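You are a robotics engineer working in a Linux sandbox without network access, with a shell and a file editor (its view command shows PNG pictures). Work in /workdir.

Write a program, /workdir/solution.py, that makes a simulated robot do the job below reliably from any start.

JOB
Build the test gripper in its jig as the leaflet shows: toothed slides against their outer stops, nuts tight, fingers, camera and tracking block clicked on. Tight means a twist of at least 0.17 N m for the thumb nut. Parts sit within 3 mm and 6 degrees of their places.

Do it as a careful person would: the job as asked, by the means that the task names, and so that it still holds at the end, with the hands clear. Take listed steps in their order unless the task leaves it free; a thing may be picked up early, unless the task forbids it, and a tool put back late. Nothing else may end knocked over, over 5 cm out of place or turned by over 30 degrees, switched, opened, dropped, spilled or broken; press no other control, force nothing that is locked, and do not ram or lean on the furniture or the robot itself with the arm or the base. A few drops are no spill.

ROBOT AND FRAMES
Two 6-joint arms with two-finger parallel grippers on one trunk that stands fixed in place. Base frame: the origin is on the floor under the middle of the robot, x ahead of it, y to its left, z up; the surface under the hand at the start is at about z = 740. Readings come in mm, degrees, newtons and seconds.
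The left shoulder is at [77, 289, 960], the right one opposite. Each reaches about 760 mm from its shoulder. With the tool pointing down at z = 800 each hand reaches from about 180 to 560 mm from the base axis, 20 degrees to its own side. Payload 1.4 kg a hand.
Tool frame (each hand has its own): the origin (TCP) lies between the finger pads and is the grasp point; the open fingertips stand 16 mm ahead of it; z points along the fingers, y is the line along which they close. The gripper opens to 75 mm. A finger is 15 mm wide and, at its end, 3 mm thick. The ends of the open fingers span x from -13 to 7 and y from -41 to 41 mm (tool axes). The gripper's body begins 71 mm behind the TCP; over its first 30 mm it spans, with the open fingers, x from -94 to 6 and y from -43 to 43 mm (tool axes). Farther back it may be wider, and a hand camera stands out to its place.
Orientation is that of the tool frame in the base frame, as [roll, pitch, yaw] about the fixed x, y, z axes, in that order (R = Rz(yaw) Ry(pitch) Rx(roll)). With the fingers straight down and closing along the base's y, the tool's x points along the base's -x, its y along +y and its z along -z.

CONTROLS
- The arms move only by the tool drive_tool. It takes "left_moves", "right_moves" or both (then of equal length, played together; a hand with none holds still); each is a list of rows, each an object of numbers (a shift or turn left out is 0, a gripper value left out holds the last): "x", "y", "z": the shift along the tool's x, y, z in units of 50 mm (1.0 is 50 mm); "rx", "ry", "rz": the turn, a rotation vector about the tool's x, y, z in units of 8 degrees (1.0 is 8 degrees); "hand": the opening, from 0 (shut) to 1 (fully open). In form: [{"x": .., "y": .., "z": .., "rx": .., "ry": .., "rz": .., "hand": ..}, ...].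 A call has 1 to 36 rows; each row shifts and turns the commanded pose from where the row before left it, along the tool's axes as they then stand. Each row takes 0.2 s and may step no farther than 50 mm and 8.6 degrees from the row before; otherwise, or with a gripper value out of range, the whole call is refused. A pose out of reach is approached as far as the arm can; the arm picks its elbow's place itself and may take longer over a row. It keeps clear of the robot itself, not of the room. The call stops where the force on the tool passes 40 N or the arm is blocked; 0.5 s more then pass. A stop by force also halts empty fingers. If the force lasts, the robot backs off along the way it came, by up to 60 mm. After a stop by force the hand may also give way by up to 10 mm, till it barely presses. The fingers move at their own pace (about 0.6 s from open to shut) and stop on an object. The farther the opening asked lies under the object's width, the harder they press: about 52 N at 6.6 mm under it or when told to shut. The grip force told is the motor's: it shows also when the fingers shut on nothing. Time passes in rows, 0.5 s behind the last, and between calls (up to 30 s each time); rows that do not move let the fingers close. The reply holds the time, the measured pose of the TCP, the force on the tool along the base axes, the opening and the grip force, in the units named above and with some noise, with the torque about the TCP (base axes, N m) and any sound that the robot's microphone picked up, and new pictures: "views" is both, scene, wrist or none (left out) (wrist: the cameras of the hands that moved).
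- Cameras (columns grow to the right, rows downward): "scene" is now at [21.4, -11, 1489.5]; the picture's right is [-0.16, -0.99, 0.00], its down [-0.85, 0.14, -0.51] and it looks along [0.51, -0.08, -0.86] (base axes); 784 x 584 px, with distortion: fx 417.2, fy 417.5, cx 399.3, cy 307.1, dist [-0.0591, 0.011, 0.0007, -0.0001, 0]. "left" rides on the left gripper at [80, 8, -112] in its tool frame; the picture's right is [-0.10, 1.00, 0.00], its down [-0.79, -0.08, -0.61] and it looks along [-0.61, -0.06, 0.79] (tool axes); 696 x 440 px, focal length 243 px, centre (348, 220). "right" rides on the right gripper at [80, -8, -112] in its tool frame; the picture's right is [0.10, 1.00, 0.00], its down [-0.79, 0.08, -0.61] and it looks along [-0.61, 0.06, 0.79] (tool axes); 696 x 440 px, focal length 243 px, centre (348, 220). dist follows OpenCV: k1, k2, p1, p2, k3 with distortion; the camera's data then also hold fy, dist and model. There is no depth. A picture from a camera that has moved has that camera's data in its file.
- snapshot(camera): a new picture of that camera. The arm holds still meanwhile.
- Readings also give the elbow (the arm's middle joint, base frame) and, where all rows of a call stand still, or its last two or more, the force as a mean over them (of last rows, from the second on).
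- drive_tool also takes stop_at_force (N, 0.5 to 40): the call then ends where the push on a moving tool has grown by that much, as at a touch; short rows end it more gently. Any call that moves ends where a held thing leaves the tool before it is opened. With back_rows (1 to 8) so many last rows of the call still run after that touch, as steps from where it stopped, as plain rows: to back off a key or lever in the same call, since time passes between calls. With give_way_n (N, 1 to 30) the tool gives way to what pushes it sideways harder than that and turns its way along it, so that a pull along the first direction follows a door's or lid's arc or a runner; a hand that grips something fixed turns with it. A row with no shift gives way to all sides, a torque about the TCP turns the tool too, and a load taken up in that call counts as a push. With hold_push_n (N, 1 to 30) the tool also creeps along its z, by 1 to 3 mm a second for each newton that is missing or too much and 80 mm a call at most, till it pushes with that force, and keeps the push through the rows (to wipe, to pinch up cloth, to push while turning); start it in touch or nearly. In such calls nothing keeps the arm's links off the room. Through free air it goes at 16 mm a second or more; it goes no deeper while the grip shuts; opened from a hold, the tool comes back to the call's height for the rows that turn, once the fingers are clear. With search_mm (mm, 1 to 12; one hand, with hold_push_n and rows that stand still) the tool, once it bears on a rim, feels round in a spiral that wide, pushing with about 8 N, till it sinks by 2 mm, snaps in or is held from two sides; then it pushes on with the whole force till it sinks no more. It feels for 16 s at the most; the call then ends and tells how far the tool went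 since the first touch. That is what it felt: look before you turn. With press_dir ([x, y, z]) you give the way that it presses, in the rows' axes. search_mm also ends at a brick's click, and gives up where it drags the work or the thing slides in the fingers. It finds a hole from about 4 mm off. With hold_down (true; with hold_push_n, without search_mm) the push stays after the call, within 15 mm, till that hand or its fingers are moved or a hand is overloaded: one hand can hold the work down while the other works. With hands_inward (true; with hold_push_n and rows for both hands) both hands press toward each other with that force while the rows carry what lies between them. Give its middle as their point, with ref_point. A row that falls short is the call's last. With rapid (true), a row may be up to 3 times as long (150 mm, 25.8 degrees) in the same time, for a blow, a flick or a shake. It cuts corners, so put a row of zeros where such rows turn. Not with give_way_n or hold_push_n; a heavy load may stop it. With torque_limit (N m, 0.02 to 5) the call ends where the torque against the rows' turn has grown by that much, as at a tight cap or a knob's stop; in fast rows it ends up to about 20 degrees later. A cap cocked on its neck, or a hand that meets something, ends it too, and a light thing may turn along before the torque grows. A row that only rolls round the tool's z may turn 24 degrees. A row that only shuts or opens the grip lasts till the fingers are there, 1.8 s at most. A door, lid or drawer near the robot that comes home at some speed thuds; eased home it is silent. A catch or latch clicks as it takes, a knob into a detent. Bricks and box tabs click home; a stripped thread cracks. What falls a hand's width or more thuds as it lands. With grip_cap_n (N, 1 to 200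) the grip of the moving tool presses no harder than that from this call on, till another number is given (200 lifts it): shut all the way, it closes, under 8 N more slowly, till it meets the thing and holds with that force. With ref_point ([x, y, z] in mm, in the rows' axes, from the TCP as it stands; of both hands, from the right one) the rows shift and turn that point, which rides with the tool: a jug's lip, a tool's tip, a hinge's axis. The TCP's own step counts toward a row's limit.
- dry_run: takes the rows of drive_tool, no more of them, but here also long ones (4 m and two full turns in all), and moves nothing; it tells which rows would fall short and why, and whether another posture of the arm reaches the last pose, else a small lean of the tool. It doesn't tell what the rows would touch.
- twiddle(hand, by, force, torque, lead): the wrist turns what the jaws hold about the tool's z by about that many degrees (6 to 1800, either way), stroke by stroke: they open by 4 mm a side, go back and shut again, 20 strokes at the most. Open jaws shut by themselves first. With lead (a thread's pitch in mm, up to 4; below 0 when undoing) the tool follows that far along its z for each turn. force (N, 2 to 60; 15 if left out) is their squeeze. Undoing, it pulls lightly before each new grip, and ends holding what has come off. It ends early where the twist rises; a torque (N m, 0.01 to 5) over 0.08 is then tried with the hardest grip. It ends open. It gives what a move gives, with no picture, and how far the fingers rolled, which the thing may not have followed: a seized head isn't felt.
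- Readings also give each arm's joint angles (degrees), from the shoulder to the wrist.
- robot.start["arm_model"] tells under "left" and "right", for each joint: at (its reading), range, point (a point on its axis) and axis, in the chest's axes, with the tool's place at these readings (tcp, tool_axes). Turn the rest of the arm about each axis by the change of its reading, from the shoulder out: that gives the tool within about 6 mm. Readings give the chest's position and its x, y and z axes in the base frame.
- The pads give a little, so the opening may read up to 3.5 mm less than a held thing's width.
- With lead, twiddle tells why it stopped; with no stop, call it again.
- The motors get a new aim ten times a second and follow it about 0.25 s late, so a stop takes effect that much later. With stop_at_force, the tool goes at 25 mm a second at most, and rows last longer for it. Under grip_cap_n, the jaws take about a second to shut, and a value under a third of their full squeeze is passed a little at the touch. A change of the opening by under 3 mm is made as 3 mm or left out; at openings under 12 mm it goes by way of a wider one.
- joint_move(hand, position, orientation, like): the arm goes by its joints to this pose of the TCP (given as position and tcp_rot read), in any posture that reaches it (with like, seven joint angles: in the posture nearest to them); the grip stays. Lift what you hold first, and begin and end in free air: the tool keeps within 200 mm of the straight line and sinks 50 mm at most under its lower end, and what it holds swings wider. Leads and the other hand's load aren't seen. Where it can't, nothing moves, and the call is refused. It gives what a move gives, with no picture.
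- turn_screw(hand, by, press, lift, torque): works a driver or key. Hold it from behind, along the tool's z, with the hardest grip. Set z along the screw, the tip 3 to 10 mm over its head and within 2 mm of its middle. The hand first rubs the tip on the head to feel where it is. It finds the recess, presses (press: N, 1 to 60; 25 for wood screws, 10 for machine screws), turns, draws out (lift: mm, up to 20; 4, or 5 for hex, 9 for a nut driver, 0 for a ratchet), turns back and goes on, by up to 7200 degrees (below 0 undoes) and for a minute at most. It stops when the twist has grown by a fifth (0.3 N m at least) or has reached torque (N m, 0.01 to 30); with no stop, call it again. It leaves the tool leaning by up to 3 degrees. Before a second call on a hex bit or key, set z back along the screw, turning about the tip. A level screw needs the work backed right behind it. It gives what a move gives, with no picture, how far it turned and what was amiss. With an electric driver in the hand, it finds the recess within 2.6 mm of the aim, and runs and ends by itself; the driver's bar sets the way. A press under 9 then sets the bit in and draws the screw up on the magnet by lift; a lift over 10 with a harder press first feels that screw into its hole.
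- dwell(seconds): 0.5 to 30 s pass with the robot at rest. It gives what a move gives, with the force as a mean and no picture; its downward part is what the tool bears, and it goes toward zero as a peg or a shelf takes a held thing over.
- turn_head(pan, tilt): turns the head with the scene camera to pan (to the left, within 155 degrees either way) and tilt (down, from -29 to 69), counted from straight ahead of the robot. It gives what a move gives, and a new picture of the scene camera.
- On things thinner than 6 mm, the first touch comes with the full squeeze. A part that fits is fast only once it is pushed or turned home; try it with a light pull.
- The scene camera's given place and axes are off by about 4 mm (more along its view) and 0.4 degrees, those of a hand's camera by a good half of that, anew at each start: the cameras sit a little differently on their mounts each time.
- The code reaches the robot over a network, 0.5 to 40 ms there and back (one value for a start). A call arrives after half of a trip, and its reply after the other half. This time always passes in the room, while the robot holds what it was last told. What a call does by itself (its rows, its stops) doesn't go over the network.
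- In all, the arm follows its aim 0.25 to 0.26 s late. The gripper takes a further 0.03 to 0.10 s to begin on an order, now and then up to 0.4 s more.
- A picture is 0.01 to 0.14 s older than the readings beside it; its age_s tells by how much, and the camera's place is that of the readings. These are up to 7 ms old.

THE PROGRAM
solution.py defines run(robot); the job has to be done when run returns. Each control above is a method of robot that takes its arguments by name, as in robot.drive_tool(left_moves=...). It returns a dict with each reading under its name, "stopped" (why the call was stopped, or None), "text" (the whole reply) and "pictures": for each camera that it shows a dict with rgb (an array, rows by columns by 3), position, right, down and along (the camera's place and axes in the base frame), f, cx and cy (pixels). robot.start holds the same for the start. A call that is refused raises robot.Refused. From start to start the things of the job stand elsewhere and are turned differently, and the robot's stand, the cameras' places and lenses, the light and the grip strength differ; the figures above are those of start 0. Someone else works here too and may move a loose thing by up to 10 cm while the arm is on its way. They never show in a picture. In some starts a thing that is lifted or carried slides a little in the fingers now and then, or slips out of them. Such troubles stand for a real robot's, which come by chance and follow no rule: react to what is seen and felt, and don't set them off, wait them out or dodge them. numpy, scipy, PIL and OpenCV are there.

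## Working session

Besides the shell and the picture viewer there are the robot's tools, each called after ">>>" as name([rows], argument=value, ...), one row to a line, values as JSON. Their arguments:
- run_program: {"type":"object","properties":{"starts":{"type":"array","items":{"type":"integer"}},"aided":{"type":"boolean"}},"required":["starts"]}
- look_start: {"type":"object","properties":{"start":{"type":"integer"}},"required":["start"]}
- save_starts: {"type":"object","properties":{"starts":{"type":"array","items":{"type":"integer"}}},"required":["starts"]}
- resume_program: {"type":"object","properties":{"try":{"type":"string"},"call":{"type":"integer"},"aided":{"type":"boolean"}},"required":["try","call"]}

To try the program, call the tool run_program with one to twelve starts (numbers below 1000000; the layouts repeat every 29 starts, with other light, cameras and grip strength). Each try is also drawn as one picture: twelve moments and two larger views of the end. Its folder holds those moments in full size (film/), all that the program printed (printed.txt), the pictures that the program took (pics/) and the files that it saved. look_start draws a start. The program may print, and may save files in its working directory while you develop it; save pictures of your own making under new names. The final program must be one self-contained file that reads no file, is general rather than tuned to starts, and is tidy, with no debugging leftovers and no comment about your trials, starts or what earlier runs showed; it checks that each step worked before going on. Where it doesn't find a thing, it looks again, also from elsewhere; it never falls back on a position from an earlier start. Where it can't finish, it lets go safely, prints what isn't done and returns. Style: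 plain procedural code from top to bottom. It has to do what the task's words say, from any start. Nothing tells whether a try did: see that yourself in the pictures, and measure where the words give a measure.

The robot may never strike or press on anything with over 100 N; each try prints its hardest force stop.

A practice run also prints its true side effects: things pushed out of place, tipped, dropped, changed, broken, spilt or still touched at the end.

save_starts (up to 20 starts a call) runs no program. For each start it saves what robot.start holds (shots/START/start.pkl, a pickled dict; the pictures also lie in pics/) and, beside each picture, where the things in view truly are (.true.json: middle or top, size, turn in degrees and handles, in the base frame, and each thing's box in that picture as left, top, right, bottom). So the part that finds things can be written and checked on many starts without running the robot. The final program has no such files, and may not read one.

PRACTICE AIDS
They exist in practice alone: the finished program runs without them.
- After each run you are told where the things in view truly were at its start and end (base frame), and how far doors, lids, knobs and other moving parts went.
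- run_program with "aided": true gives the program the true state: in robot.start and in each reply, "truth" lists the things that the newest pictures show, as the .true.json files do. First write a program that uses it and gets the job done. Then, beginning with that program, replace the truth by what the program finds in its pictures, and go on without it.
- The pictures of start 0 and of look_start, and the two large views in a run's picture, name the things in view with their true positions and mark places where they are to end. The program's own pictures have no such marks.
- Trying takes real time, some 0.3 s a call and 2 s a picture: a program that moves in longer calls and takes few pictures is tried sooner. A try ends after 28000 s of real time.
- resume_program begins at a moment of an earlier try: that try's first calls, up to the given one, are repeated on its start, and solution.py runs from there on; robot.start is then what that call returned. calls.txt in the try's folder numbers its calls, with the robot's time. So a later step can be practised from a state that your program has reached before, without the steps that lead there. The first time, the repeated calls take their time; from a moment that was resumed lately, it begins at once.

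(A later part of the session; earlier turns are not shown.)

```bash
cd /workdir && cat src/c_kit.py src/zz_dev.py; cat build.sh rs tr o; cat w/dev.py w/t1.py
```

```text
# ---------------------------------------------------------------------------
# The kit: each part in its own frame (z up from its foot), its colours, grips and seats
# The housing's frame has x along it to the right and y away from the robot, at the table's level.
# ---------------------------------------------------------------------------

TABLE = 740.0
PLAIN, GREY, BLUE, YELLOW, ORANGE, GREEN, HIDDEN = range(7)
X_AXIS, Y_AXIS, Z_AXIS = np.eye(3)
UNDERSIDE = rx(180)
MARKER = np.array([[0, 0, 0, 0, 0, 0], [0, 0, 1, 1, 1, 0], [0, 1, 1, 0, 1, 0],
                   [0, 0, 1, 0, 1, 0], [0, 0, 1, 1, 0, 0], [0, 0, 0, 0, 0, 0]])


def jig_shape():
    screws = round_mark(79.3, 33.9, 8, 6.5) + round_mark(79.3, -33.9, 8, 6.5)
    return shape(box(-90.6, 90.6, -45.1, 45.1, 0, 6, 6.5, 0.5) + box(-50, 50, -28.5, 28.5, 6, 17, 3, 0.5)
                 + twice(screws + box(62.8, 78.3, -8, 8, 6, 28.3)))


def cross_plate(z0, z1, bevel):
    """The outline that housing, deck and cover share."""
    return box(-50, 50, -27, 27, z0, z1, 4.5, bevel) + box(-10, 10, -48, 48, z0, z1, 6.4, bevel)


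def housing_shape():
    return shape(cross_plate(28.3, 34, 0.5) + box(-84, 84, -14, 14, 28.3, 34, 4.4, 0.5)
                 + box(-45, 45, -23.6, 23.6, 6, 28.3) + twice(rod(0, 38, 5.9, 34, 72, 0.8))
                 + rod(-70, 0, 7.8, 34, 44, 0.6) + square(70, 0, 10, 34, 44, 0, 0.6)
                 + mark(rectangle(-10.8, 30.8, -11.7, 11.7), 34) + mark(rectangle(-27.9, -24.7, -20.7, 20.7), 34))


def rack_shape():
    return shape(box(-85, 85, -26.6, 26.6, 0, 5, 5.4, 0.5) + box(-62.3, -48.2, -25, 25, 5, 14.2, 2, 0.5)
                 + square(-1, 0, 8, 5, 14.1, 0, 0.5) + square(52.5, 0, 8, 5, 14.1, 0, 0.5)
                 + twice(round_mark(76, 0, 8, 5.5)))


def leaflet_shape():
    sheet = moved(rx(69), box(-210, 210, 0, 297, -3, 0))
    stand = convex([(x, y, z) for x in (-210, 210) for y, z in ((4, 0), (190, 0), (108, 272))])
    return shape(sheet, sheet + stand + box(-210, 210, -16, 4, 0, 8))


def servo_shape():
    outline = rectangle(-10, 30, -11, 11)
    return shape(prism(outline, 0, 34, 2.2) + rod(0, 0, 8, 34, 39) + post(0, 0, 6, 39, 52, 1.2)
                 + band(outline, 7.7, 2.2) + band(outline, 26, 2.2))


def card_shape():
    return shape(box(-0.75, 0.75, -20, 20, 0, 28) + box(-4, 4, -15, 15, 26.5, 35))


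def deck_shape():
    rib = rectangle(16.8, 46.4, 8, 9.8)
    marks = mark(rectangle(-46.4, 46.4, -22.3, 22.3), 23.6) + round_mark(0, 0, 9, 16)
    walls = box(46.4, 50, -24, 24, 16, 24) + box(-47, 47, 22.3, 27, 16, 24) + prism(rib, 16, 23.8)
    holes = round_mark(0, 38, 6.5, 23.6) + moved(UNDERSIDE, round_mark(0, 38, 6.5, -0.3))
    return shape(cross_plate(0, 23.9, 0.35) + marks + twice(holes + mark(rib, 23.7)),
                 box(-50, 50, -27, 27, 0, 16, 4.5) + twice(walls + box(-10, 10, 22.3, 48, 0, 24, 6.4)))


def pinion_shape():
    tooth = prism([(9.2, -1.45), (12, -1.4), (14, -0.6), (14, 0.6), (12, 1.4), (9.2, 1.45)], 0, 7.2)
    teeth = [piece for k in range(12) for piece in moved(rz(30 * k), tooth)]
    return shape(rod(0, 0, 19.4, 0, 7.2) + rod(0, 0, 14, 7.2, 19.1, 0.85) + teeth + square_mark(0, 0, 7.2, 18)
                 + moved(UNDERSIDE, square_mark(0, 0, 7.2, -1)))


def slide_shape():
    tooth = prism([(-2.36, -14.3), (2.36, -14.3), (0.8, -10.35), (-0.8, -10.35)], 0, 7.6)
    teeth = [piece for k in range(6) for piece in moved(shift(-16.1 - 2 * np.pi * k), tooth)]
    return shape(box(-8.1, 7.9, -22, 6, 0, 7.6) + box(-50.1, -8.1, -22, -14.3, 0, 7.6) + teeth
                 + box(-7.1, 7, -6, 6, 7.6, 13.4, 0, 0.3) + post(0, 0, 9.9, 13.4, 25.6, 1.2))


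def cover_shape():
    holes = twice(mark(rectangle(13, 45.9, -6.5, 6.5), 0) + round_mark(0, 38, 6.6, 0))
    return shape(cross_plate(0, 4.1, 0.35) + rod(0, 0, 22.7, 4.1, 15, 0.35) + round_mark(0, 0, 14.9, 14.8)
                 + moved(shift(z=3.9), holes) + moved(UNDERSIDE, holes))


def nut_shape():
    return shape(rod(0, 0, 14.3, 0, 6.3, 0.4) + rod(0, 0, 25, 6.3, 16, 0.5) + round_mark(0, 0, 6.3, 15.7)
                 + moved(UNDERSIDE, round_mark(0, 0, 6.3, -0.3)))


def block_shape():
    return shape(square(0, 0, 24, 0, 23.6, 1.6, 0.6) + square_mark(0, 0, 16.8, 23.6))


def camera_shape():
    return shape(square(0, 0, 24, 0, 23, 2.7, 0.8) + rod(0, 0, 14.9, 23, 29.6, 0.2)
                 + moved(UNDERSIDE, square_mark(0, 0, 12.2, -0.4)))


def finger_shape():
    profiles = [rectangle(-9.1, 9.1, 0, 15.7), [(-9.1, 15.7), (9.1, 15.7), (-5, 34.2), (-13.1, 34.2)],
                [(-13.1, 34.2), (-5, 34.2), (-5, 53.2), (-5.8, 54), (-12.3, 54), (-13.1, 53.2)]]
    return shape([piece for profile in profiles for piece in moved(rx(90), prism(profile, -8, 8))]
                 + moved(UNDERSIDE, square_mark(0, 0, 11.4, -0.3)))


def tip_shape():
    return shape(box(-7, 7, -11, 11, 0, 18, 2.4, 0.4) + moved(UNDERSIDE, mark(rectangle(-4.5, 4.5, -8.5, 8.5), -0.2)))


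def spots(tone, points, normal=UP):
    """Places on a part that look dark (tone 0) or light (tone 1): rows of point, normal and tone."""
    return np.array([[*point, *normal, tone] for point in points], float)


def ring(radius, z, count=8):
    return rz(np.arange(count) * 360 / count)[:, :3, 0] * radius + [0, 0, z]


def cube_faces(z):
    steps = (-7, -2.5, 2.5, 7)
    return np.vstack([spots(1, [12 * n + a * cross(UP, n) + (z + b) * UP for a in steps for b in steps], n)
                      for n in ring(1, 0, 4)])


def hole_tones(z, inside, outside, normal):
    return np.vstack([spots(0, ring(inside, z), normal), spots(1, ring(outside, z), normal)])


def marker_tones():
    cells = [spots(MARKER[i, j], [(2.8 * j - 7, 7 - 2.8 * i, 23.6)]) for i in range(6) for j in range(6)]
    return np.vstack(cells + [spots(1, ring(10.2, 23.6, 4)), cube_faces(12), hole_tones(0, 2, 9, -UP)])


def camera_tones():
    lens = [spots(0, [7.5 * n + [0, 0, 26.5]], n) for n in ring(1, 0)]
    return np.vstack(lens + [spots(0, ring(6, 29.6)), cube_faces(12), hole_tones(0, 3, 9, -UP)])


def flat_grips(points, *widths, cost=0):
    """Grips (point, closing axis, width, cost) across x, y and z; a width of None leaves that axis out."""
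    return [(point, axis, width, cost) for point in points for axis, width in zip(np.eye(3), widths) if width]


def round_grips(z, diameter, count, cost=0):
    return [((0, 0, z), axis, diameter, cost) for axis in ring(1, 0, 2 * count)[:count]]


def and_higher(grips):
    """The grips with copies higher up, which keep the corner of a leaning fingertip off what lies below."""
    return [(point + rise * UP, axis, width, cost + rise / 2) for point, axis, width, cost in grips for rise in (0, 2, 4)]


# A kind: its shape, colours, how many turns about z look alike, the spots that tell its faces apart, and its grips.
# Some may roll between the jaws, and one has faint edges, being of nearly the table's colour.
KINDS = {
    "table": dict(shape=shape(box(-360, 360, -650, 650, -25, 0)), colours=[PLAIN], turns=2),
    "jig": dict(shape=jig_shape(), colours=[GREY], turns=2),
    "housing": dict(shape=housing_shape(), colours=[GREY], turns=1),
    "rack": dict(shape=rack_shape(), colours=[GREY], turns=1),
    "leaflet": dict(shape=leaflet_shape(), colours=[GREY, BLUE, ORANGE, GREEN], turns=1),
    "servo": dict(shape=servo_shape(), colours=[GREY, ORANGE], turns=1,
                  grips=flat_grips([(10, 0, 26)], 40, 22) + flat_grips([(10, 0, 30)], 40, 22, cost=3)),
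    "card": dict(shape=card_shape(), colours=[GREEN, GREY], turns=2,
                 grips=flat_grips([(0, 0, 31)], 8, 30) + flat_grips([(-2, 0, 35), (0, 0, 35), (2, 0, 35)], None, 30, cost=6)),
    "deck": dict(shape=deck_shape(), colours=[BLUE], turns=2,
                 grips=flat_grips([(0, -38, 15), (0, 38, 15)], 20) + flat_grips([(-28, 0, 15), (28, 0, 15)], None, 54)),
    "pinion": dict(shape=pinion_shape(), colours=[YELLOW], turns=4, rolls=True,
                   tones=np.vstack([hole_tones(19.1, 2, 6, UP), hole_tones(0, 2, 7, -UP)]),
                   grips=and_higher(flat_grips([(0, 0, 14.5)], 14, 14)) + round_grips(3.6, 28, 6, 3)
                   + flat_grips([(0, 0, 9.5)], None, None, 19)),
    "slide": dict(shape=slide_shape(), colours=[YELLOW], turns=1,
                  grips=and_higher(flat_grips([(0, 0, 21)], 9.9, 9.9)) + flat_grips([(0, -14, 3.8)], 16, None, 7.6)
                  + flat_grips([(-25, -17, 3.8)], None, 11.6, 7.6)),
    "cover": dict(shape=cover_shape(), colours=[GREY], turns=2, rolls=True,
                  grips=and_higher(round_grips(11, 22.7, 6)) + flat_grips([(0, -38, 2), (0, 38, 2)], 20, None, 4.1)),
    "nut": dict(shape=nut_shape(), colours=[YELLOW], turns=24,
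                tones=np.vstack([hole_tones(16, 1, 8, UP), hole_tones(0, 1, 5.5, -UP)]),
                grips=round_grips(11.5, 25, 12) + flat_grips([(0, 0, 8)], None, None, 16)),
    "block": dict(shape=block_shape(), colours=[GREY], turns=1, tones=marker_tones(), faint=0.1,
                  grips=flat_grips([(0, 0, 13)], 24, 24, 23.6)),
    "camera": dict(shape=camera_shape(), colours=[GREY], turns=4, tones=camera_tones(),
                   grips=flat_grips([(0, 0, 12.5)], 24, 24)),
    "finger": dict(shape=finger_shape(), colours=[BLUE], turns=1,
                   grips=flat_grips([(-9, 0, 44)], 8.1, 16) + flat_grips([(0, 0, 8.5)], 18.2, 16)),
    "tip": dict(shape=tip_shape(), colours=[ORANGE], turns=2, tones=hole_tones(0, 1.5, 6, -UP),
                grips=flat_grips([(0, 0, 10)], 14, 22, 18)),
}

CARD_IN_RACK = shift(-55.3, 0, 5)


def leaflet_step(label, kind, on, seat, entry, free=0, drop=0, snaps=False):
    """A part with its seat on an earlier one. Then, as heights over the seat: where it first meets the work, to where
    it goes in freely, and from where it may be let go. Last, whether it has to snap on."""
    return dict(label=label, kind=kind, on=on, seat=seat, entry=entry, free=free, drop=drop, snaps=snaps)


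STEPS = [
    leaflet_step("servo", "servo", "housing", shift(0, 0, 11), 23, drop=10),
    leaflet_step("driver card", "card", "housing", shift(-26.3, 0, 10), 24, drop=5),
    leaflet_step("guide deck", "deck", "housing", shift(0, 0, 34.8), 37),
    leaflet_step("pinion", "pinion", "housing", shift(0, 0, 51), 12, drop=3),
    leaflet_step("left slide", "slide", "housing", rz(180) @ shift(38.3, 0, 51.3), 8, drop=2),
    leaflet_step("right slide", "slide", "housing", shift(38.3, 0, 51.3), 8, drop=2),
    leaflet_step("cover", "cover", "housing", shift(0, 0, 59.8), 12.2),
    leaflet_step("far thumb nut", "nut", "housing", shift(0, 38, 64), 8, free=6),
    leaflet_step("near thumb nut", "nut", "housing", shift(0, -38, 64), 8, free=6),
    leaflet_step("tracking block", "block", "housing", shift(-70, 0, 34), 10, free=4, snaps=True),
    leaflet_step("wrist camera", "camera", "housing", shift(70, 0, 34), 10, free=4, snaps=True),
    leaflet_step("left finger", "finger", "left slide", shift(0, 0, 13.4), 12, free=4, snaps=True),
    leaflet_step("right finger", "finger", "right slide", shift(0, 0, 13.4), 12, free=4, snaps=True),
    leaflet_step("left fingertip", "tip", "left finger", shift(-9, 0, 38.6), 16),
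    leaflet_step("right fingertip", "tip", "right finger", shift(-9, 0, 38.6), 16),
]


def step_named(label):
    return next(step for step in STEPS if step["label"] == label)


def alike(kind):
    """The turns about its z after which a part looks and fits the same."""
    return rz(np.arange(KINDS[kind]["turns"]) * 360 / KINDS[kind]["turns"])


def resting_poses(kind):
    """The ways in which a part can lie firmly on a level top, upright first, with its middle over the origin."""
    if "rests" not in KINDS[kind]:
        body = KINDS[kind]["shape"]
        solids = [ConvexHull(points) for points in body["hulls"]]
        points = body["hull"] - np.average([s.points.mean(0) for s in solids], 0, [s.volume for s in solids])
        faces = ConvexHull(points).equations
        ups = [UP]
        for up in -faces[np.argsort(-faces[:, 3]), :3] if "grips" in KINDS[kind] else []:
            heights = -(apply(turn_onto(up, UP), points) @ np.vstack([UP, unit(ring(0.12, 1, 16))]).T).min(0)
            if heights.argmin() == 0 and angle_between(alike(kind)[:, None, :3, :3] @ up, np.array(ups)).min() > 16:
                ups.append(up)
        turns = [turn_onto(up, UP) for up in ups]
        KINDS[kind]["rests"] = [shift(*-apply(T, body["centre"])[:2], -apply(T, body["hull"])[:, 2].min()) @ T
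                                for T in turns]
    return KINDS[kind]["rests"]


# ======== development harness (not part of the final program) ========
import builtins, pickle, time, os, sys, traceback
np.set_printoptions(suppress=True,precision=2,linewidth=200,legacy='1.25')
DEV=dict(n=0,out=None,views=0,log=[],t0=time.time(),time=0,keep=False)
def say(*a):
    if DEV['out'] is None: DEV['out']=open('out.txt','w')
    builtins.print(f"[{DEV['n']} t{DEV['time']:.0f} r{time.time()-DEV['t0']:.0f}]",*a,file=DEV['out'],flush=True)
_call=call
def call(control,driven=(),**k):
    r=_call(control,driven,**k); DEV['n']+=1; DEV['time']=r.get('time',DEV['time'])
    if r.get('truth') is not None: DEV['truth']=r['truth']
    extra=[l for l in r['text'].split('\n') if l and not l.startswith(('time','left_','right_','chest','head pan','stops so far')) and 'joints allow a turn' not in l]
    if control!='snapshot' and (extra or r['stopped']): say('  TEXT',r['stopped'],extra)
    DEV['last']=r
    return r
def state():
    return dict(ARMS=ARMS,THINGS=[{k:v for k,v in t.items()} for t in THINGS] and THINGS,WORLD={k:v for k,v in WORLD.items() if k!='robot'},n=DEV['n'])
class _P(pickle.Pickler):
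    def persistent_id(s,o):
        if isinstance(o,dict) and 'probes' in o:
            return next((k for k in KINDS if KINDS[k]['shape'] is o),None)
class _U(pickle.Unpickler):
    def persistent_load(s,k): return KINDS[k]['shape']
def checkpoint(name,**extra):
    _P(open(f'ck_{name}.pkl','wb')).dump(dict(state(),**extra)); say('CHECKPOINT',name,'call',DEV['n'])
def restore(robot,path):
    d=_U(open(path,'rb')).load(); ARMS.clear(); ARMS.update(d['ARMS']); THINGS[:]=d['THINGS']; WORLD.clear(); WORLD.update(d['WORLD'],robot=robot); DEV['n']=d['n']; DEV['last']=robot and robot.start; return d
_look=look
def look(camera):
    before=list(THINGS); v=_look(camera)
    gone=[t['kind'] for t in before if not any(t is u for u in THINGS)]
    say('  look',camera,' '.join(DEV.pop('ms',[])),('GONE '+str(gone)) if gone else '')
    DEV['views']+=1
    S=blockers(v); names=[next((k for k in KINDS if KINDS[k]['shape'] is b),None) for b,T in S]
    pickle.dump(dict(camera=camera,C=camera_located(v)[0],told=v['told'],f=v['f'],centre=v['centre'],things=[(n,T) for n,(b,T) in zip(names,S) if n],
        hands={h:(place_of(h),ARMS[h]['opening']) for h in HANDS},png=cv2.imencode('.jpg',v['rgb'],[1,96,cv2.IMWRITE_JPEG_SAMPLING_FACTOR,0x111111])[1]),open(f"v{DEV['n']:04d}.pkl",'wb'))
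    return v
_recognise=recognise
def recognise(view,patch):
    t0=time.time(); t=_recognise(view,patch)
    say('  recognise',patch['place'].round(),round(patch['area']),patch['colours'],'->',t and (t['kind'],t['pose'][2,:3].round(2)),round(time.time()-t0,1)); return t
def report():
    for h in HANDS: say(h,'\n',ARMS[h]['errors'][:4])
    for t in THINGS: say(t['kind'],middle_of(t).round(1),round(heading(place_of(t)[:3,0]),1),place_of(t)[2,:3])
def rel(thing,step):
    H=WORLD['housing']; T,rates=relative(located(H),located(thing))
    seat=min(step['seat']@alike(step['kind']),key=lambda S:gap(S,T)[1])
    return f"miss {to_twist(inverse(seat)@T)} sd {np.sqrt(np.diag(rates@WORLD['cov']@rates.T))} F {ARMS[thing['parent']]['force'] if is_held(thing) else ''}"
def brief(p):
    T=p['to']@p['tool']; return f"plan {p['hand']} chain {p['chain']} cost {float(p['cost']):.1f} w {p['width']} {p['opening']} {p['release']} grip {p['grip'][:3,3]} tcp {p['tool'][:3,3]} lean {angle_between(T[:3,2],-UP):.0f} q {readings_for(p['hand'],T).round()}"
def resync():
    for hand in HANDS:
        T=link_frames(hand,ARMS[hand]['q'])[6]; T[:3,3]=T[:3,3].round(1); e=Rotation.from_matrix(T[:3,:3]).as_euler('xyz',degrees=True).round(1); T[:3,:3]=Rotation.from_euler('xyz',e,degrees=True).as_matrix()
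        call('joint_move',[hand],hand=hand,position=T[:3,3].tolist(),orientation=e.tolist()); ARMS[hand]['aim']=T
if '__file__' not in globals() or 'solution' in __file__:
    def print(*a): say('PRINT',*a)
#!/bin/bash
# usage: build.sh [experiment.py]  -> solution.py (dev build when an experiment is given)
cd /workdir
if [ -n "$1" ]; then cat src/[a-z]_*.py src/zz_dev.py "$1" > solution.py; else cat src/[a-z]_*.py > solution.py; fi
python3 -m py_compile solution.py && wc -l solution.py
#!/bin/bash
# rs RUNDIR step : dev build that resumes from a checkpoint
cd /workdir; (echo "CK='/workdir/runs/$1/ck_s$2.pkl'; FIRST=$2"; cat x/res.py) > x/_r.py; ./build.sh x/_r.py; grep "CHECKPOINT s$2 " runs/$1/out.txt
#!/bin/bash
# tr RUN : troubles of each start of a run
for d in /workdir/runs/${1}_start*; do echo "== $(basename $d)"; grep -a 'PRINT\|Traceback\|Error\|CHECKPOINT\|  slide ' $d/out.txt | grep -v 'is in place' | awk '/CHECKPOINT/{c=$5; next} {print c, $0}' | sed -E 's/ r[0-9]+\]/]/; s/PRINT (Trouble: )?//; s/; the commanded pose.*//' | cut -c1-${2:-130}; done
#!/bin/bash
# o [run-prefix] [width]: out.txt after the stock checkpoint, without look lines unless L=1
d=$(ls -d /workdir/runs/${1}* | tail -1); echo $d
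if grep -q 'CHECKPOINT s0 ' $d/out.txt; then sed -n '/CHECKPOINT s0 /,$p' $d/out.txt; else cat $d/out.txt; fi | grep -v '^ \[\|\] \(left\|right\) $\|\] [a-z]* \[[- 0-9.]*\] [-0-9.]* \[' | { if [ -z "$L" ]; then grep -v '   look '; else cat; fi; } | cut -c1-${2:-220}
exec(open('/workdir/w/load.py').read())
exec(compile(open('/workdir/src/zz_dev.py').read().replace("open('out.txt','w')","sys.stdout"),'zz','exec'))
exec(open('/workdir/w/dev.py').read())
restore(None,'runs/047_start2/ck_s12.pkl')
step=STEPS[12]
for t in loose_parts(step):
    print(middle_of(t),place_of(t)[2,:3])
    seats=list(shift(z=step["drop"]) @ seat_of(step, alike(step["kind"])))
    t0=time.time()
    try:
        p=plan_grasp(t,30,seats,step['entry']+25,[]); print(brief(p)); T=place_of(t)@p['tool']; print(T, readings_for(p['hand'],T), (inverse(p['tool'])@p['grip'])[:3,1])
    except Trouble as e: print(e)
    print(time.time()-t0)
for h in HANDS: print(trunk_room(h,parked(h)))
```

```bash
cd /workdir && cat src/f_world.py src/l_nuts.py
```

```text
# ---------------------------------------------------------------------------
# What is known: one Kalman filter over the arms' reading errors, the head camera and the things
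# Its state is made of slots of six values. A thing's pose is given in its parent: the room, a hand or another thing.
# ---------------------------------------------------------------------------

ZERO, SAG, SHOULDER, MOUNT, DRIFT, JITTER = range(6)
ARM_DOUBT = np.array([[1.5, 1.5, 1.5, 3.0, 3.0, 3.0], [0.01, 0.15, 0.25, 1.2, 1.2, 1.2], [2.5, 2.5, 2.0, 0.5, 0.8, 0.3],
                      [2.0, 2.0, 2.0, 0.3, 0.3, 0.3], [0.07, 0.1, 0.1, 0.25, 0.25, 0.25],
                      [0.35, 0.35, 0.35, 0.1, 0.1, 0.1]])
HEAD_SLOT, SLOTS = 12, 52
FIT_DOUBT = np.array([0.1, 0.1, 0.1, 0.15, 0.15, 0.15])

ARMS = {}
THINGS = []
WORLD = {}


class Trouble(Exception):
    """Something did not go as planned."""


def slot(index):
    return slice(6 * index, 6 * index + 6)


def arm_slot(hand, which):
    return slot(6 * HANDS.index(hand) + which)


def reset_doubt(where, cov):
    WORLD["cov"][where, :] = WORLD["cov"][:, where] = 0
    WORLD["cov"][where, where] = cov


def variance(spread):
    return np.diag(np.square(np.array(spread, float)))


def begin(robot):
    THINGS.clear()
    WORLD.update(robot=robot, cov=np.zeros((6 * SLOTS, 6 * SLOTS)), head=np.zeros(6), clutter=[], examined=[],
                 built={}, tried=set(), snaps=0)
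    reset_doubt(slot(HEAD_SLOT), variance([3, 3, 6, 0.4, 0.4, 0.4]))
    for hand in HANDS:
        ARMS[hand] = dict(errors=np.zeros((6, 6)), aim=read_pose(robot.start, hand), q=np.zeros(6))
        for which, doubt in enumerate(ARM_DOUBT):
            reset_doubt(arm_slot(hand, which), variance(doubt))
    take_readings(robot.start, HANDS)


def read_pose(reply, hand):
    return pose(Rotation.from_euler("xyz", reply[hand + "_tcp_rot"], degrees=True).as_matrix(), reply[hand + "_position"])


def take_readings(reply, driven):
    """Notes a reply's readings. With a move, the part of an arm's error that depends on its posture fades."""
    for hand, arm in ARMS.items():
        q = joints_for(hand, read_pose(reply, hand))
        arm.update(opening=reply[hand + "_grip_width"], force=np.array(reply[hand + "_ft_force"]))
        if hand in driven or np.abs(q - arm["q"]).max() > 1:
            for which, kept in ((DRIFT, np.exp(-length(q - arm["q"]) / 40)), (JITTER, 0.0)):
                where = arm_slot(hand, which)
                arm["errors"][which] *= kept
                WORLD["cov"][where, :] *= kept
                WORLD["cov"][:, where] *= kept
                WORLD["cov"][where, where] += (1 - kept ** 2) * variance(ARM_DOUBT[which])
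        arm["q"] = q


def joint_errors(hand, q):
    errors = ARMS[hand]["errors"]
    return errors[ZERO] + errors[SAG] * gravity_torques(hand, q) + errors[DRIFT]


def shoulder_error(hand):
    return about(shoulder(hand), from_twist(ARMS[hand]["errors"][SHOULDER]))


def true_frames(hand, q):
    """Where links and tool truly are at these joint readings."""
    return shoulder_error(hand) @ np.array(link_frames(hand, q + joint_errors(hand, q)))


def readings_for(hand, T):
    """The joint readings at which the tool truly has these poses."""
    q = joints_for(hand, inverse(shoulder_error(hand)) @ T)
    reading = q - joint_errors(hand, q - joint_errors(hand, q))
    return np.where(q[..., 2:3] < JOINT_LOW[2] - 5, q, reading)


def located(of):
    """The pose of a hand, a thing or the room (None), and its twist per unit of each of the filter's values."""
    rates = np.zeros((6, 6 * SLOTS))
    if of is None:
        return np.eye(4), rates
    if isinstance(of, dict):
        parent, rates = located(of["parent"])
        T = parent @ of["pose"]
        rates[:, of["slot"]] = adjoint(T)
        return T, rates
    arm = ARMS[of]
    frames = true_frames(of, arm["q"])
    joints = joint_rates(of, frames)
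    for which, part in ((ZERO, joints), (DRIFT, joints), (SAG, joints * gravity_torques(of, arm["q"])),
                        (SHOULDER, adjoint(shift(*shoulder(of)))), (JITTER, adjoint(frames[6]))):
        rates[:, arm_slot(of, which)] = part
    return frames[6] @ from_twist(arm["errors"][JITTER]), rates


def place_of(of):
    if isinstance(of, dict):
        return of["pose"] if of["parent"] is None else place_of(of["parent"]) @ of["pose"]
    return true_frames(of, ARMS[of]["q"])[6] @ from_twist(ARMS[of]["errors"][JITTER])


def middle_of(thing):
    return apply(place_of(thing), thing["shape"]["centre"])


def camera_located(view):
    if view["camera"] == "scene":
        T, rates = view["told"] @ from_twist(WORLD["head"]), located(None)[1]
        rates[:, slot(HEAD_SLOT)] = adjoint(T)
        return T, rates
    hand = view["camera"]
    tool, rates = located(hand)
    T = tool @ CAMERA_MOUNT[hand] @ from_twist(ARMS[hand]["errors"][MOUNT])
    rates[:, arm_slot(hand, MOUNT)] = adjoint(T)
    return T, rates


def relative(first, second):
    """The second located thing as seen from the first, with the rates of its twist in its own frame."""
    return inverse(first[0]) @ second[0], adjoint(inverse(second[0])) @ (second[1] - first[1])


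def learn(rates, H, g):
    """Takes in a measurement of rates @ state, given by its information matrix and gradient."""
    cross_cov = WORLD["cov"] @ rates.T
    gain = cross_cov @ np.linalg.inv(np.eye(len(H)) + H @ rates @ cross_cov)
    change = gain @ g
    cov = WORLD["cov"] - gain @ H @ cross_cov.T
    WORLD.update(cov=(cov + cov.T) / 2, head=WORLD["head"] + change[slot(HEAD_SLOT)])
    for i, hand in enumerate(HANDS):
        ARMS[hand]["errors"] += change[36 * i:36 * i + 36].reshape(6, 6)
    for thing in THINGS:
        thing["pose"] = thing["pose"] @ from_twist(change[thing["slot"]])


def belief():
    """A copy of all that the filter holds."""
    return (WORLD["cov"].copy(), WORLD["head"], [ARMS[hand]["errors"].copy() for hand in HANDS],
            [thing["pose"] for thing in THINGS])


def believe(cov, head, errors, poses):
    WORLD.update(cov=cov.copy(), head=head)
    for hand, values in zip(HANDS, errors):
        ARMS[hand]["errors"] = values.copy()
    for thing, T in zip(THINGS, poses):
        thing["pose"] = T


def hold_to(thing, frame, wanted, spread):
    """Takes in that a frame on a thing has the wanted pose in its parent, within a spread along each of its axes."""
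    rates = located(None)[1]
    rates[:, thing["slot"]] = adjoint(inverse(frame))
    H = np.linalg.inv(variance(spread))
    learn(rates, H, H @ to_twist(inverse(thing["pose"] @ frame) @ wanted))


def doubt_about(thing, axes, spread):
    """The covariance, in a thing's frame, of a spread about its middle along axes given in the base frame."""
    A = adjoint(pose(place_of(thing)[:3, :3].T @ axes[:3, :3], thing["shape"]["centre"]))
    return A @ variance(spread) @ A.T


def loosen(thing, axes, spread):
    WORLD["cov"][thing["slot"], thing["slot"]] += doubt_about(thing, axes, spread)


def add_thing(kind, T, spread, parent=None, body=None):
    taken = [thing["slot"] for thing in THINGS]
    free = [slot(i) for i in range(HEAD_SLOT + 1, SLOTS) if slot(i) not in taken]
    if not free:
        raise Trouble("there are more things on the table than can be kept track of")
    thing = dict(kind=kind, shape=body or KINDS[kind]["shape"], pose=T, parent=parent, slot=free[0], seen=None)
    THINGS.append(thing)
    reset_doubt(thing["slot"], doubt_about(thing, np.eye(4), spread))
    return thing


def forget(thing):
    THINGS[:] = [other for other in THINGS if other is not thing]


def hand_over(thing, parent):
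    """Makes a thing ride with another parent from where it is."""
    T, rates = relative(located(parent), located(thing))
    change = np.eye(6 * SLOTS)
    change[thing["slot"]] = rates
    WORLD["cov"] = change @ WORLD["cov"] @ change.T
    thing.update(pose=T, parent=parent)


def things_of(kind):
    return [thing for thing in THINGS if thing["kind"] == kind]


def is_held(thing):
    return isinstance(thing["parent"], str)


def held_by(hand):
    return next((thing for thing in THINGS if is_held(thing) and thing["parent"] == hand), None)


def arm_shapes(hand, q=None, opening=None):
    """An arm with what it holds, as a list of (shape, pose)."""
    frames = true_frames(hand, ARMS[hand]["q"] if q is None else q)
    tool = place_of(hand) if q is None else frames[6]
    held = [(thing["shape"], tool @ thing["pose"]) for thing in [held_by(hand)] if thing]
    return (held + hand_shapes(tool, ARMS[hand]["opening"] if opening is None else opening)
            + [(WRIST, frames[3]), (FOREARM, frames[2]), (UPPER_ARM, frames[1])])


def thing_shapes(*but):
    """The things that are not in a hand, as a list of (shape, pose)."""
    return [(thing["shape"], place_of(thing)) for thing in THINGS
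            if not is_held(thing) and not any(thing is other for other in but)]


def seen_from(camera, shapes):
    back = inverse(camera)
    return [(body, back @ T) for body, T in shapes]


def blockers(view, body=None):
    """All that can hide a shape from a view's camera, in that camera's frame."""
    shapes = thing_shapes()
    for hand in HANDS:
        shapes += [pair for pair in arm_shapes(hand) if hand != view["camera"] or pair[0] is not CAMERA_CASE]
    camera = camera_located(view)[0]
    return seen_from(camera, [(other, T) for other, T in shapes
                              if body is None or other is not body[0] or not np.allclose(T, body[1], atol=1e-6)])


def fit_located(view, body, where, extra=0.0):
    """Fits a located shape to a picture; extra is a covariance that widens the search."""
    T, rates = relative(camera_located(view), where)
    far = max(1.0, length(apply(T, body["centre"])) / 130)
    A = adjoint(shift(*body["centre"]))
    floor = A @ variance(FIT_DOUBT * np.repeat([far ** 1.5, far], 3)) @ A.T
    fit = fit_edges(view, body, T, rates @ WORLD["cov"] @ rates.T + floor + extra, blockers(view, (body, where[0])))
    if fit:
        fit.update(rates=rates, floor=floor, pose=T @ from_twist(fit["twist"]))
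    return fit


def tempered(fit):
    """A fit's information matrix and gradient, with what can't be trusted in any one picture allowed for."""
    temper = np.linalg.inv(np.eye(6) + fit["H"] @ fit["floor"])
    return temper @ fit["H"], temper @ fit["g"]


def likelihood(fit, extra=0.0):
    """The logarithm of how likely a fit is, given what was known before it and an extra covariance."""
    H, g = tempered(fit)
    cov = fit["rates"] @ WORLD["cov"] @ fit["rates"].T + extra
    M = np.eye(6) + H @ cov
    return (g @ cov @ np.linalg.solve(M, g) - np.linalg.slogdet(M)[1]) / 2


def take_in(fit):
    learn(fit["rates"], *tempered(fit))


# ---------------------------------------------------------------------------
# The thumb nuts: a leaning hand turns them stroke by stroke about their studs
# ---------------------------------------------------------------------------

STROKE_STEP, NUT_OPENING, NUT_PITCH = 7.0, 41.0, 1.0
TIGHT_AFTER = {0.4: 1, 0.22: 3, 0.17: 8}  # so many strokes with such a twist, in N m as read, make a nut tight


def plan_strokes(nut, step):
    """The hand and the tool's poses on the seated nut, in clockwise order, of the longest free stroke."""
    around, choices = thing_shapes(nut) + WORLD["clutter"], []
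    for hand, lean in itertools.product(HANDS, range(10, 61, 10)):
        tools = rz(-np.arange(0, 480, STROKE_STEP)) @ shift(z=14) @ ry(180 - lean) @ shift(1.5, 0, -11)
        q, count = readings_for(hand, seat_of(step, tools)), 0
        for i in range(len(tools)):
            free = (joint_room(q[i]) > 7 and q[i, 2] > 55 and trunk_room(hand, q[i]) > 10
                    and clearance(arm_shapes(hand, q[i], NUT_OPENING), around, 2.5) >= 2.5)
            count = min(count + 1, 18) if free else 0
            if count > 3:
                cost = lean / 10 - count + np.maximum(80 - q[i + 1 - count:i + 1, 2], 0).mean() / 8
                choices.append((cost, hand, tools[i + 1 - count:i + 1]))
    if not choices:
        raise Trouble(f"there is no room to turn the {step['label']}")
    return min(choices, key=lambda choice: choice[0])[1:]


def stroke(nut, step, hand, tools):
    """Grips the nut and turns it, lets go and swings back over it; returns the twist at the stroke's end."""
    arm, seat = ARMS[hand], shift(z=max(0.0, miss_of(nut, step)[2])) @ seat_of(step)
    move(hand, [readings_for(hand, seat @ tools[0]) - arm["lag"]], NEAR)
    note_lag(hand, 0.4)
    set_jaws(hand, 0)
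    gripped = abs(arm["opening"] - 24) < 3
    reply = drive(hand, readings_for(hand, seat @ tools), TRAVEL) if gripped else None
    turned = np.argmin([gap(seat @ tool, place_of(hand))[1] for tool in tools])
    set_jaws(hand, NUT_OPENING)
    move(hand, readings_for(hand, shift(z=10) @ seat @ tools[turned::-1]) - arm["lag"], TRAVEL)
    if not gripped:
        raise Trouble(f"the jaws missed the {step['label']}")
    say('  stroke',turned,reply[hand + "_wrist_torque"],arm['lag'])
    return reply[hand + "_wrist_torque"][2]


def screw_down(nut, step):
    """Turns a nut that stands on its stud until it is down and tight."""
    hand, tools = plan_strokes(nut, step)
    park(OTHER[hand])
    first = shift(z=miss_of(nut, step)[2]) @ seat_of(step, tools[0])
    line_up(hand, shift(z=10) @ first, first, NUT_OPENING)
    per_stroke = NUT_PITCH * STROKE_STEP * (len(tools) - 1) / 360
    say('  strokes',hand,len(tools),angle_between(tools[0][:3,2],-UP),readings_for(hand,seat_of(step,tools[[0,-1]])))
    twists = []
    for count in range(int((miss_of(nut, step)[2] + 3) / per_stroke * 1.3) + 10):
        if count % 4 == 0:
            loosen(nut, np.eye(4), [0.2, 0.2, 0.3 + 4 * per_stroke, 0.5, 0.5, 0])
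            look(hand)
            say('  nut',nut['seen'],miss_of(nut,step))
            if nut["seen"] is False or length(miss_of(nut, step)[:2]) > 3:
                raise Trouble(f"the {step['label']} is off its stud")
        twists.append(stroke(nut, step, hand, tools))
        if any(np.sum(np.array(twists) > twist) >= strokes for twist, strokes in TIGHT_AFTER.items()):
            loosen(nut, np.eye(4), [0.2, 0.2, 1, 0.5, 0.5, 0])
            go_straight(hand, standoff(place_of(hand)))
            look(hand)
            return
    raise Trouble(f"the {step['label']} does not get tight")


def retighten(attempt):
    """The second nut may settle the stack under the first."""
    screw_down(WORLD["built"]["far thumb nut"], step_named("far thumb nut"))
```

```bash
cd /workdir && cat src/i_look.py
```

```text
# ---------------------------------------------------------------------------
# Looking: choosing where a hand camera goes, and keeping the list of things up to date
# ---------------------------------------------------------------------------

SIGHT_TURNS = np.array([rz(azimuth) @ ry(90 + slope) @ rz(roll) for azimuth in range(0, 360, 15)
                        for slope in (12, 24, 38, 52, 66, 80) for roll in range(0, 360, 20)])


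def snapshot(camera):
    return dict(make_view(call("snapshot", camera=camera)["pictures"][camera]), camera=camera)


def is_loose(thing):
    return "grips" in KINDS[thing["kind"]] and thing["parent"] is None


def play_of(thing):
    """The covariance by which a thing may have slid since it was last seen. Between the jaws it sinks and swings."""
    if not is_held(thing) or "play" in thing:
        return doubt_about(thing, np.eye(4), thing.get("play", np.zeros(6)))
    sinking = np.r_[place_of(thing["parent"])[2, :3] * [3, 0, 3], 0, 0, 0]
    A = adjoint(inverse(thing["pose"]) @ shift(z=6))
    return A @ (variance([1, 0.3, 1, 0.5, 6, 0.5]) + np.outer(sinking, sinking)) @ A.T


def measure(view, thing):
    """Takes in where a picture shows a thing. Returns True if it is there, False if not, None if it can't be told."""
    fit, play = fit_located(view, thing["shape"], located(thing)), play_of(thing)
    enough = 0.45 - KINDS[thing["kind"]].get("faint", 0)

    def is_good(fit):
        return fit and fit["met"] > enough and fit["surprise"] < 35

    thing["met"] = fit["met"] if fit else 0.0
    if not fit:
        return None
    slid = fit_located(view, thing["shape"], located(thing), play) if play.any() else None
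    if is_good(slid) and slid["met"] > fit["met"] + 0.05 and likelihood(slid, play) > likelihood(slid) + 2:
        say('   SLID',thing['kind'],slid['twist'],round(fit['met'],2),round(slid['met'],2))
        WORLD["cov"][thing["slot"], thing["slot"]] += play
        fit, thing["met"] = slid, slid["met"]
    if is_good(fit):
        take_in(fit)
        return True
    fill, shown = colour_fill(view, thing["kind"], place_of(thing))
    return False if shown > 0.5 and (fit["met"] < enough - 0.12 or fill < 0.25) else None


def look(camera):
    """A new picture, in which the known things are measured. Loose parts that are plainly gone are forgotten.
    A false fit spoils those that follow it, so where some fail, they are made again in another order."""
    view = snapshot(camera)
    back = inverse(camera_located(view)[0])
    ahead = []
    for thing in THINGS:
        seen = apply(back, middle_of(thing))
        thing.update(seen=None, range=length(seen))
        near = camera == "scene" or thing["range"] < 250 + 2 * thing["shape"]["reach"]
        if near and seen[2] > 0 and thing["kind"] not in ("table", "leaflet"):
            ahead.append(thing)
    before, passes = belief(), []
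    for order in (lambda thing: (thing["kind"] != "housing", -thing["shape"]["reach"]),
                  lambda thing: (not is_loose(thing), thing["range"])):
        believe(*before)
        results = [(thing, measure(view, thing)) for thing in sorted(ahead, key=order)]
        passes.append((sum(thing["met"] for thing in ahead), results, belief()))
        if camera == "scene" or all(seen or not thing["met"] for thing, seen in results):
            break
    _, results, best = max(passes, key=lambda outcome: outcome[0])
    DEV['ms']=[f"{t['kind'][:4]}{'' if r else '?' if r is None else '!'}{t['met']*100:.0f}" for t,r in results if t['met'] and (camera!='scene' or not r)]+[str([round(p[0],2) for p in passes])]*(len(passes)>1)
    believe(*best)
    for thing, seen in results:
        thing["seen"] = seen
        if seen is False and is_loose(thing):
            forget(thing)
            WORLD["clutter"].append((thing["shape"], thing["pose"]))
    return view


def go_and_look(hand, target, cost, distances=(130, 165, 200, 240, 290)):
    """Looks at a point from the free viewpoint of least cost(sight directions, distances, joint readings)."""
    mount = CAMERA_MOUNT[hand] @ from_twist(ARMS[hand]["errors"][MOUNT])
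    eyes = np.vstack([shift(*target) @ SIGHT_TURNS @ shift(z=-distance) for distance in distances])
    eyes, tools = np.vstack([eyes, eyes]), np.vstack([eyes @ rx(-aside) @ inverse(mount) for aside in (14, 27)])
    q = joints_for(hand, tools) - ARMS[hand]["errors"][ZERO]
    usable = np.flatnonzero(joint_room(q) > 6)
    usable = usable[apply(tools[usable], HAND_CORNERS)[..., 2].min(1) > TABLE + 35]
    usable = usable[trunk_room(hand, q[usable]) > 5]
    around, tries = surroundings(hand), 0
    sight_lines = eyes[:, None, :3, 3] + np.linspace(0, 0.75, 6)[:, None] * (target - eyes[:, None, :3, 3])
    for body, T in around[1][bool(held_by(OTHER[hand])):]:
        usable = usable[least_distances(body, T, apply(tools[usable], HAND_CORNERS)) > 40]
        usable = usable[least_distances(body, T, sight_lines[usable]) > 5]
    eyes, tools, q = eyes[usable], tools[usable], q[usable]
    costs = cost(eyes[:, :3, 2], np.linalg.norm(eyes[:, :3, 3] - target, axis=1), q)
    for i in np.argsort(costs + 0.05 * np.abs(q - ARMS[hand]["q"]).max(1))[:600]:
        reading = readings_for(hand, tools[i])
        short_of_it = np.array([[0, 0, length(eyes[i][:3, 3] - target) - 30]])
        if (joint_room(reading) > 3 and room_at(hand, reading, around, None, 25.0) > 20
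                and not hidden(short_of_it, seen_from(eyes[i], thing_shapes() + around[1]), 4.0)[0]):
            path, tries = free_path(hand, reading, None), tries + 1
            if path:
                move(hand, path, TRAVEL)
                return look(hand)
            if tries > 5:
                break
    raise Trouble(f"the {hand} camera found no place to look from")


def sight_cost(azimuth, slope, distance=150):
    """Prefers to look along an azimuth, sloping down so far, from about a distance."""
    way = (rz(azimuth) @ ry(slope))[:3, 0]
    return lambda sights, distances, q: angle_between(sights, way) + 0.2 * np.abs(distances - distance)


def hand_for(point):
    return "left" if point[1] > 0 else "right"


def bearing(hand, point):
    return heading(point - shoulder(hand))


def find_workplace():
    """Finds the table, the leaflet, the jig with the housing, and the rack in the head camera's picture."""
    view = snapshot("scene")
    THINGS.clear()

    def settle(thing):
        fit = fit_located(view, thing["shape"], located(thing))
        if not fit or fit["met"] < 0.3:
            raise Trouble(f"the {thing['kind']} was not found")
        thing["pose"] = thing["pose"] @ from_twist(fit["twist"])

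    settle(add_thing("table", shift(630, 0, TABLE), [25, 60, 0.01, 0.01, 0.01, 0.7]))
    settle(find_fixture(view, "leaflet", 130))
    jig = find_fixture(view, "jig", 30)
    WORLD["housing"] = add_thing("housing", np.eye(4), [0.5, 0.5, 0.1, 0.1, 0.1, 0.5], jig)
    WORLD["built"] = dict(housing=WORLD["housing"])
    for thing in (WORLD["housing"], jig, find_fixture(view, "rack", 30)):
        if not measure(view, thing):
            raise Trouble(f"the {thing['kind']} was not found")
    note_clutter(view)


def measure_mount(view):
    """Takes in where a hand camera sits, from the open jaws in its picture."""
    T, rates = relative(camera_located(view), located(view["camera"]))
    fit = fit_edges(view, OPEN_JAWS, T, rates @ WORLD["cov"] @ rates.T, [])
    if not fit or fit["met"] < 0.5:
        return False
    take_in(dict(fit, rates=rates, floor=variance([0.2, 0.2, 0.4, 0.3, 0.3, 0.3])))
    return True


def calibrate(hand):
    """Learns an arm's reading errors by looking at the housing from postures that differ widely."""
    target, postures, mounted = middle_of(WORLD["housing"]), [], measure_mount(snapshot(hand))

    def cost(sights, distances, q):
        novelty = np.min([np.linalg.norm(q - other, axis=1) for other in postures], 0) if postures else 0
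        return angle_between(sights, -UP) * (0.2 if postures else 1) - novelty + 3 * np.maximum(20 - joint_room(q), 0)

    for attempt in range(12):
        view = go_and_look(hand, target, cost, (170, 210) if postures else (260 + 10 * attempt,))
        mounted = mounted or measure_mount(view)
        if WORLD["housing"]["seen"]:
            postures.append(ARMS[hand]["q"])
        if len(postures) == 6 and mounted:
            return park(hand)
    raise Trouble(f"the {hand} camera does not see the housing where it should be")


def note_clutter(view):
    """Keeps the arms off whatever stands on the table and is not known."""
    patches, WORLD["clutter"] = strays(view), []
    for patch in patches:
        feet = np.vstack([on_level(view, patch["pixels"], TABLE + z)[:, :2] for z in (8, 0.3 * np.sqrt(patch["area"]))])
        corners = cv2.boxPoints(cv2.minAreaRect(feet.astype(np.float32))).astype(float)
        height = min(75.0, 20 + 1.2 * np.sqrt(patch["area"]))
        body = shape(prism(corners[ConvexHull(corners).vertices] - patch["place"][:2], 0, height))
        WORLD["clutter"].append((body, shift(*patch["place"][:2], TABLE)))
    return patches


def identify(view, places):
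    """Recognises the patches that a hand camera sees whole and from near, close to one of the places."""
    eye = camera_located(view)[0][:3, 3]
    covered = cv2.dilate((colours(view) == HIDDEN).astype(np.uint8), np.ones((3, 3), np.uint8))
    tried = []
    while True:
        patch = next((patch for patch in strays(view) if patch["area"] > 200 and length(patch["place"] - eye) < 300
                      and any(length(patch["place"] - place) < 45 for place in places)
                      and all(length(patch["place"] - place) > 3 for place in tried)
                      and in_picture(view, patch["pixels"], 2).all()
                      and covered[patch["pixels"][:, 1], patch["pixels"][:, 0]].mean() < 0.02), None)
        if patch is None:
            return
        tried.append(patch["place"])
        thing = recognise(view, patch)
        if thing and not measure(view, thing):
            forget(thing)


def examine(place, attempt):
    """Looks at a place from above, from another side with each attempt."""
    hand = hand_for(place)
    park(OTHER[hand])
    return go_and_look(hand, place, sight_cost(bearing(hand, place) + (0, 60, -60)[attempt % 3], 62, 190))


def take_stock(patience=2):
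    """Compares the head camera's picture with what is known, and has so many close looks at each thing that is not."""
    for hand in HANDS:
        park(hand)
    scene = look("scene")
    while True:
        places = [patch["place"] for patch in note_clutter(scene)]
        WORLD["examined"] = [old for old in WORLD["examined"] if any(length(old - place) < 20 for place in places)]
        looks = [(sum(length(place - old) < 20 for old in WORLD["examined"]), place) for place in places]
        looks = [(count, place) for count, place in looks if count < patience]
        if not looks:
            return
        count, place = min(looks, key=lambda pair: (hand_for(pair[1]), pair[0], pair[1][1]))
        WORLD["examined"].append(place)
        with contextlib.suppress(Trouble):
            identify(examine(place, count), places)


def find_card():
    """The card stands in the rack, where the head camera can't tell it from its holder."""
    card = add_thing("card", place_of(things_of("rack")[0]) @ CARD_IN_RACK, [1.5, 1.5, 0.7, 3, 3, 2])
    place, hand = middle_of(card), hand_for(middle_of(card))
    park(OTHER[hand])
    for turn in (-40, 40, 0):
        go_and_look(hand, place, sight_cost(turn, 45))
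        if card["seen"] is not None:
            return
    forget(card)


def find_bore(pinion):
    """The teeth leave three ways open in which the pinion's square bore may lie; a look into it tells which."""
    for attempt in range(3):
        place, up = middle_of(pinion), place_of(pinion)[:3, 2]
        hand = hand_for(place)
        park(OTHER[hand])
        view = go_and_look(hand, place, lambda sights, distances, q: (
            np.abs(wrap(angle_between(sights, up), 180)) + 0.2 * np.abs(distances - 130 - 35 * attempt)))
        T = inverse(camera_located(view)[0]) @ place_of(pinion)
        x, y = np.meshgrid(*[np.linspace(-6, 6, 61)] * 2)
        face = lifted(np.c_[x.ravel(), y.ravel()], 18.5 if T[:3, 2] @ T[:3, 3] < 0 else 0.5)
        light = sample(view["smooth"], project(view, apply(T, face))).mean(-1).reshape(x.shape)
        along_y, along_x = np.gradient(np.log(light + 15))
        slopes = (along_x + 1j * along_y)[np.hypot(x, y) < 5.3]
        squareness = np.average(np.exp(4j * np.angle(slopes)), weights=np.abs(slopes) ** 1.5 + 1e-9)
        say('  bore',pinion['seen'],abs(squareness),np.degrees(np.angle(squareness)) / 4)
        if pinion["seen"] and abs(squareness) > 0.3:
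            pinion["pose"] = pinion["pose"] @ rz(30 * round(np.degrees(np.angle(squareness)) / 120))
            return
```

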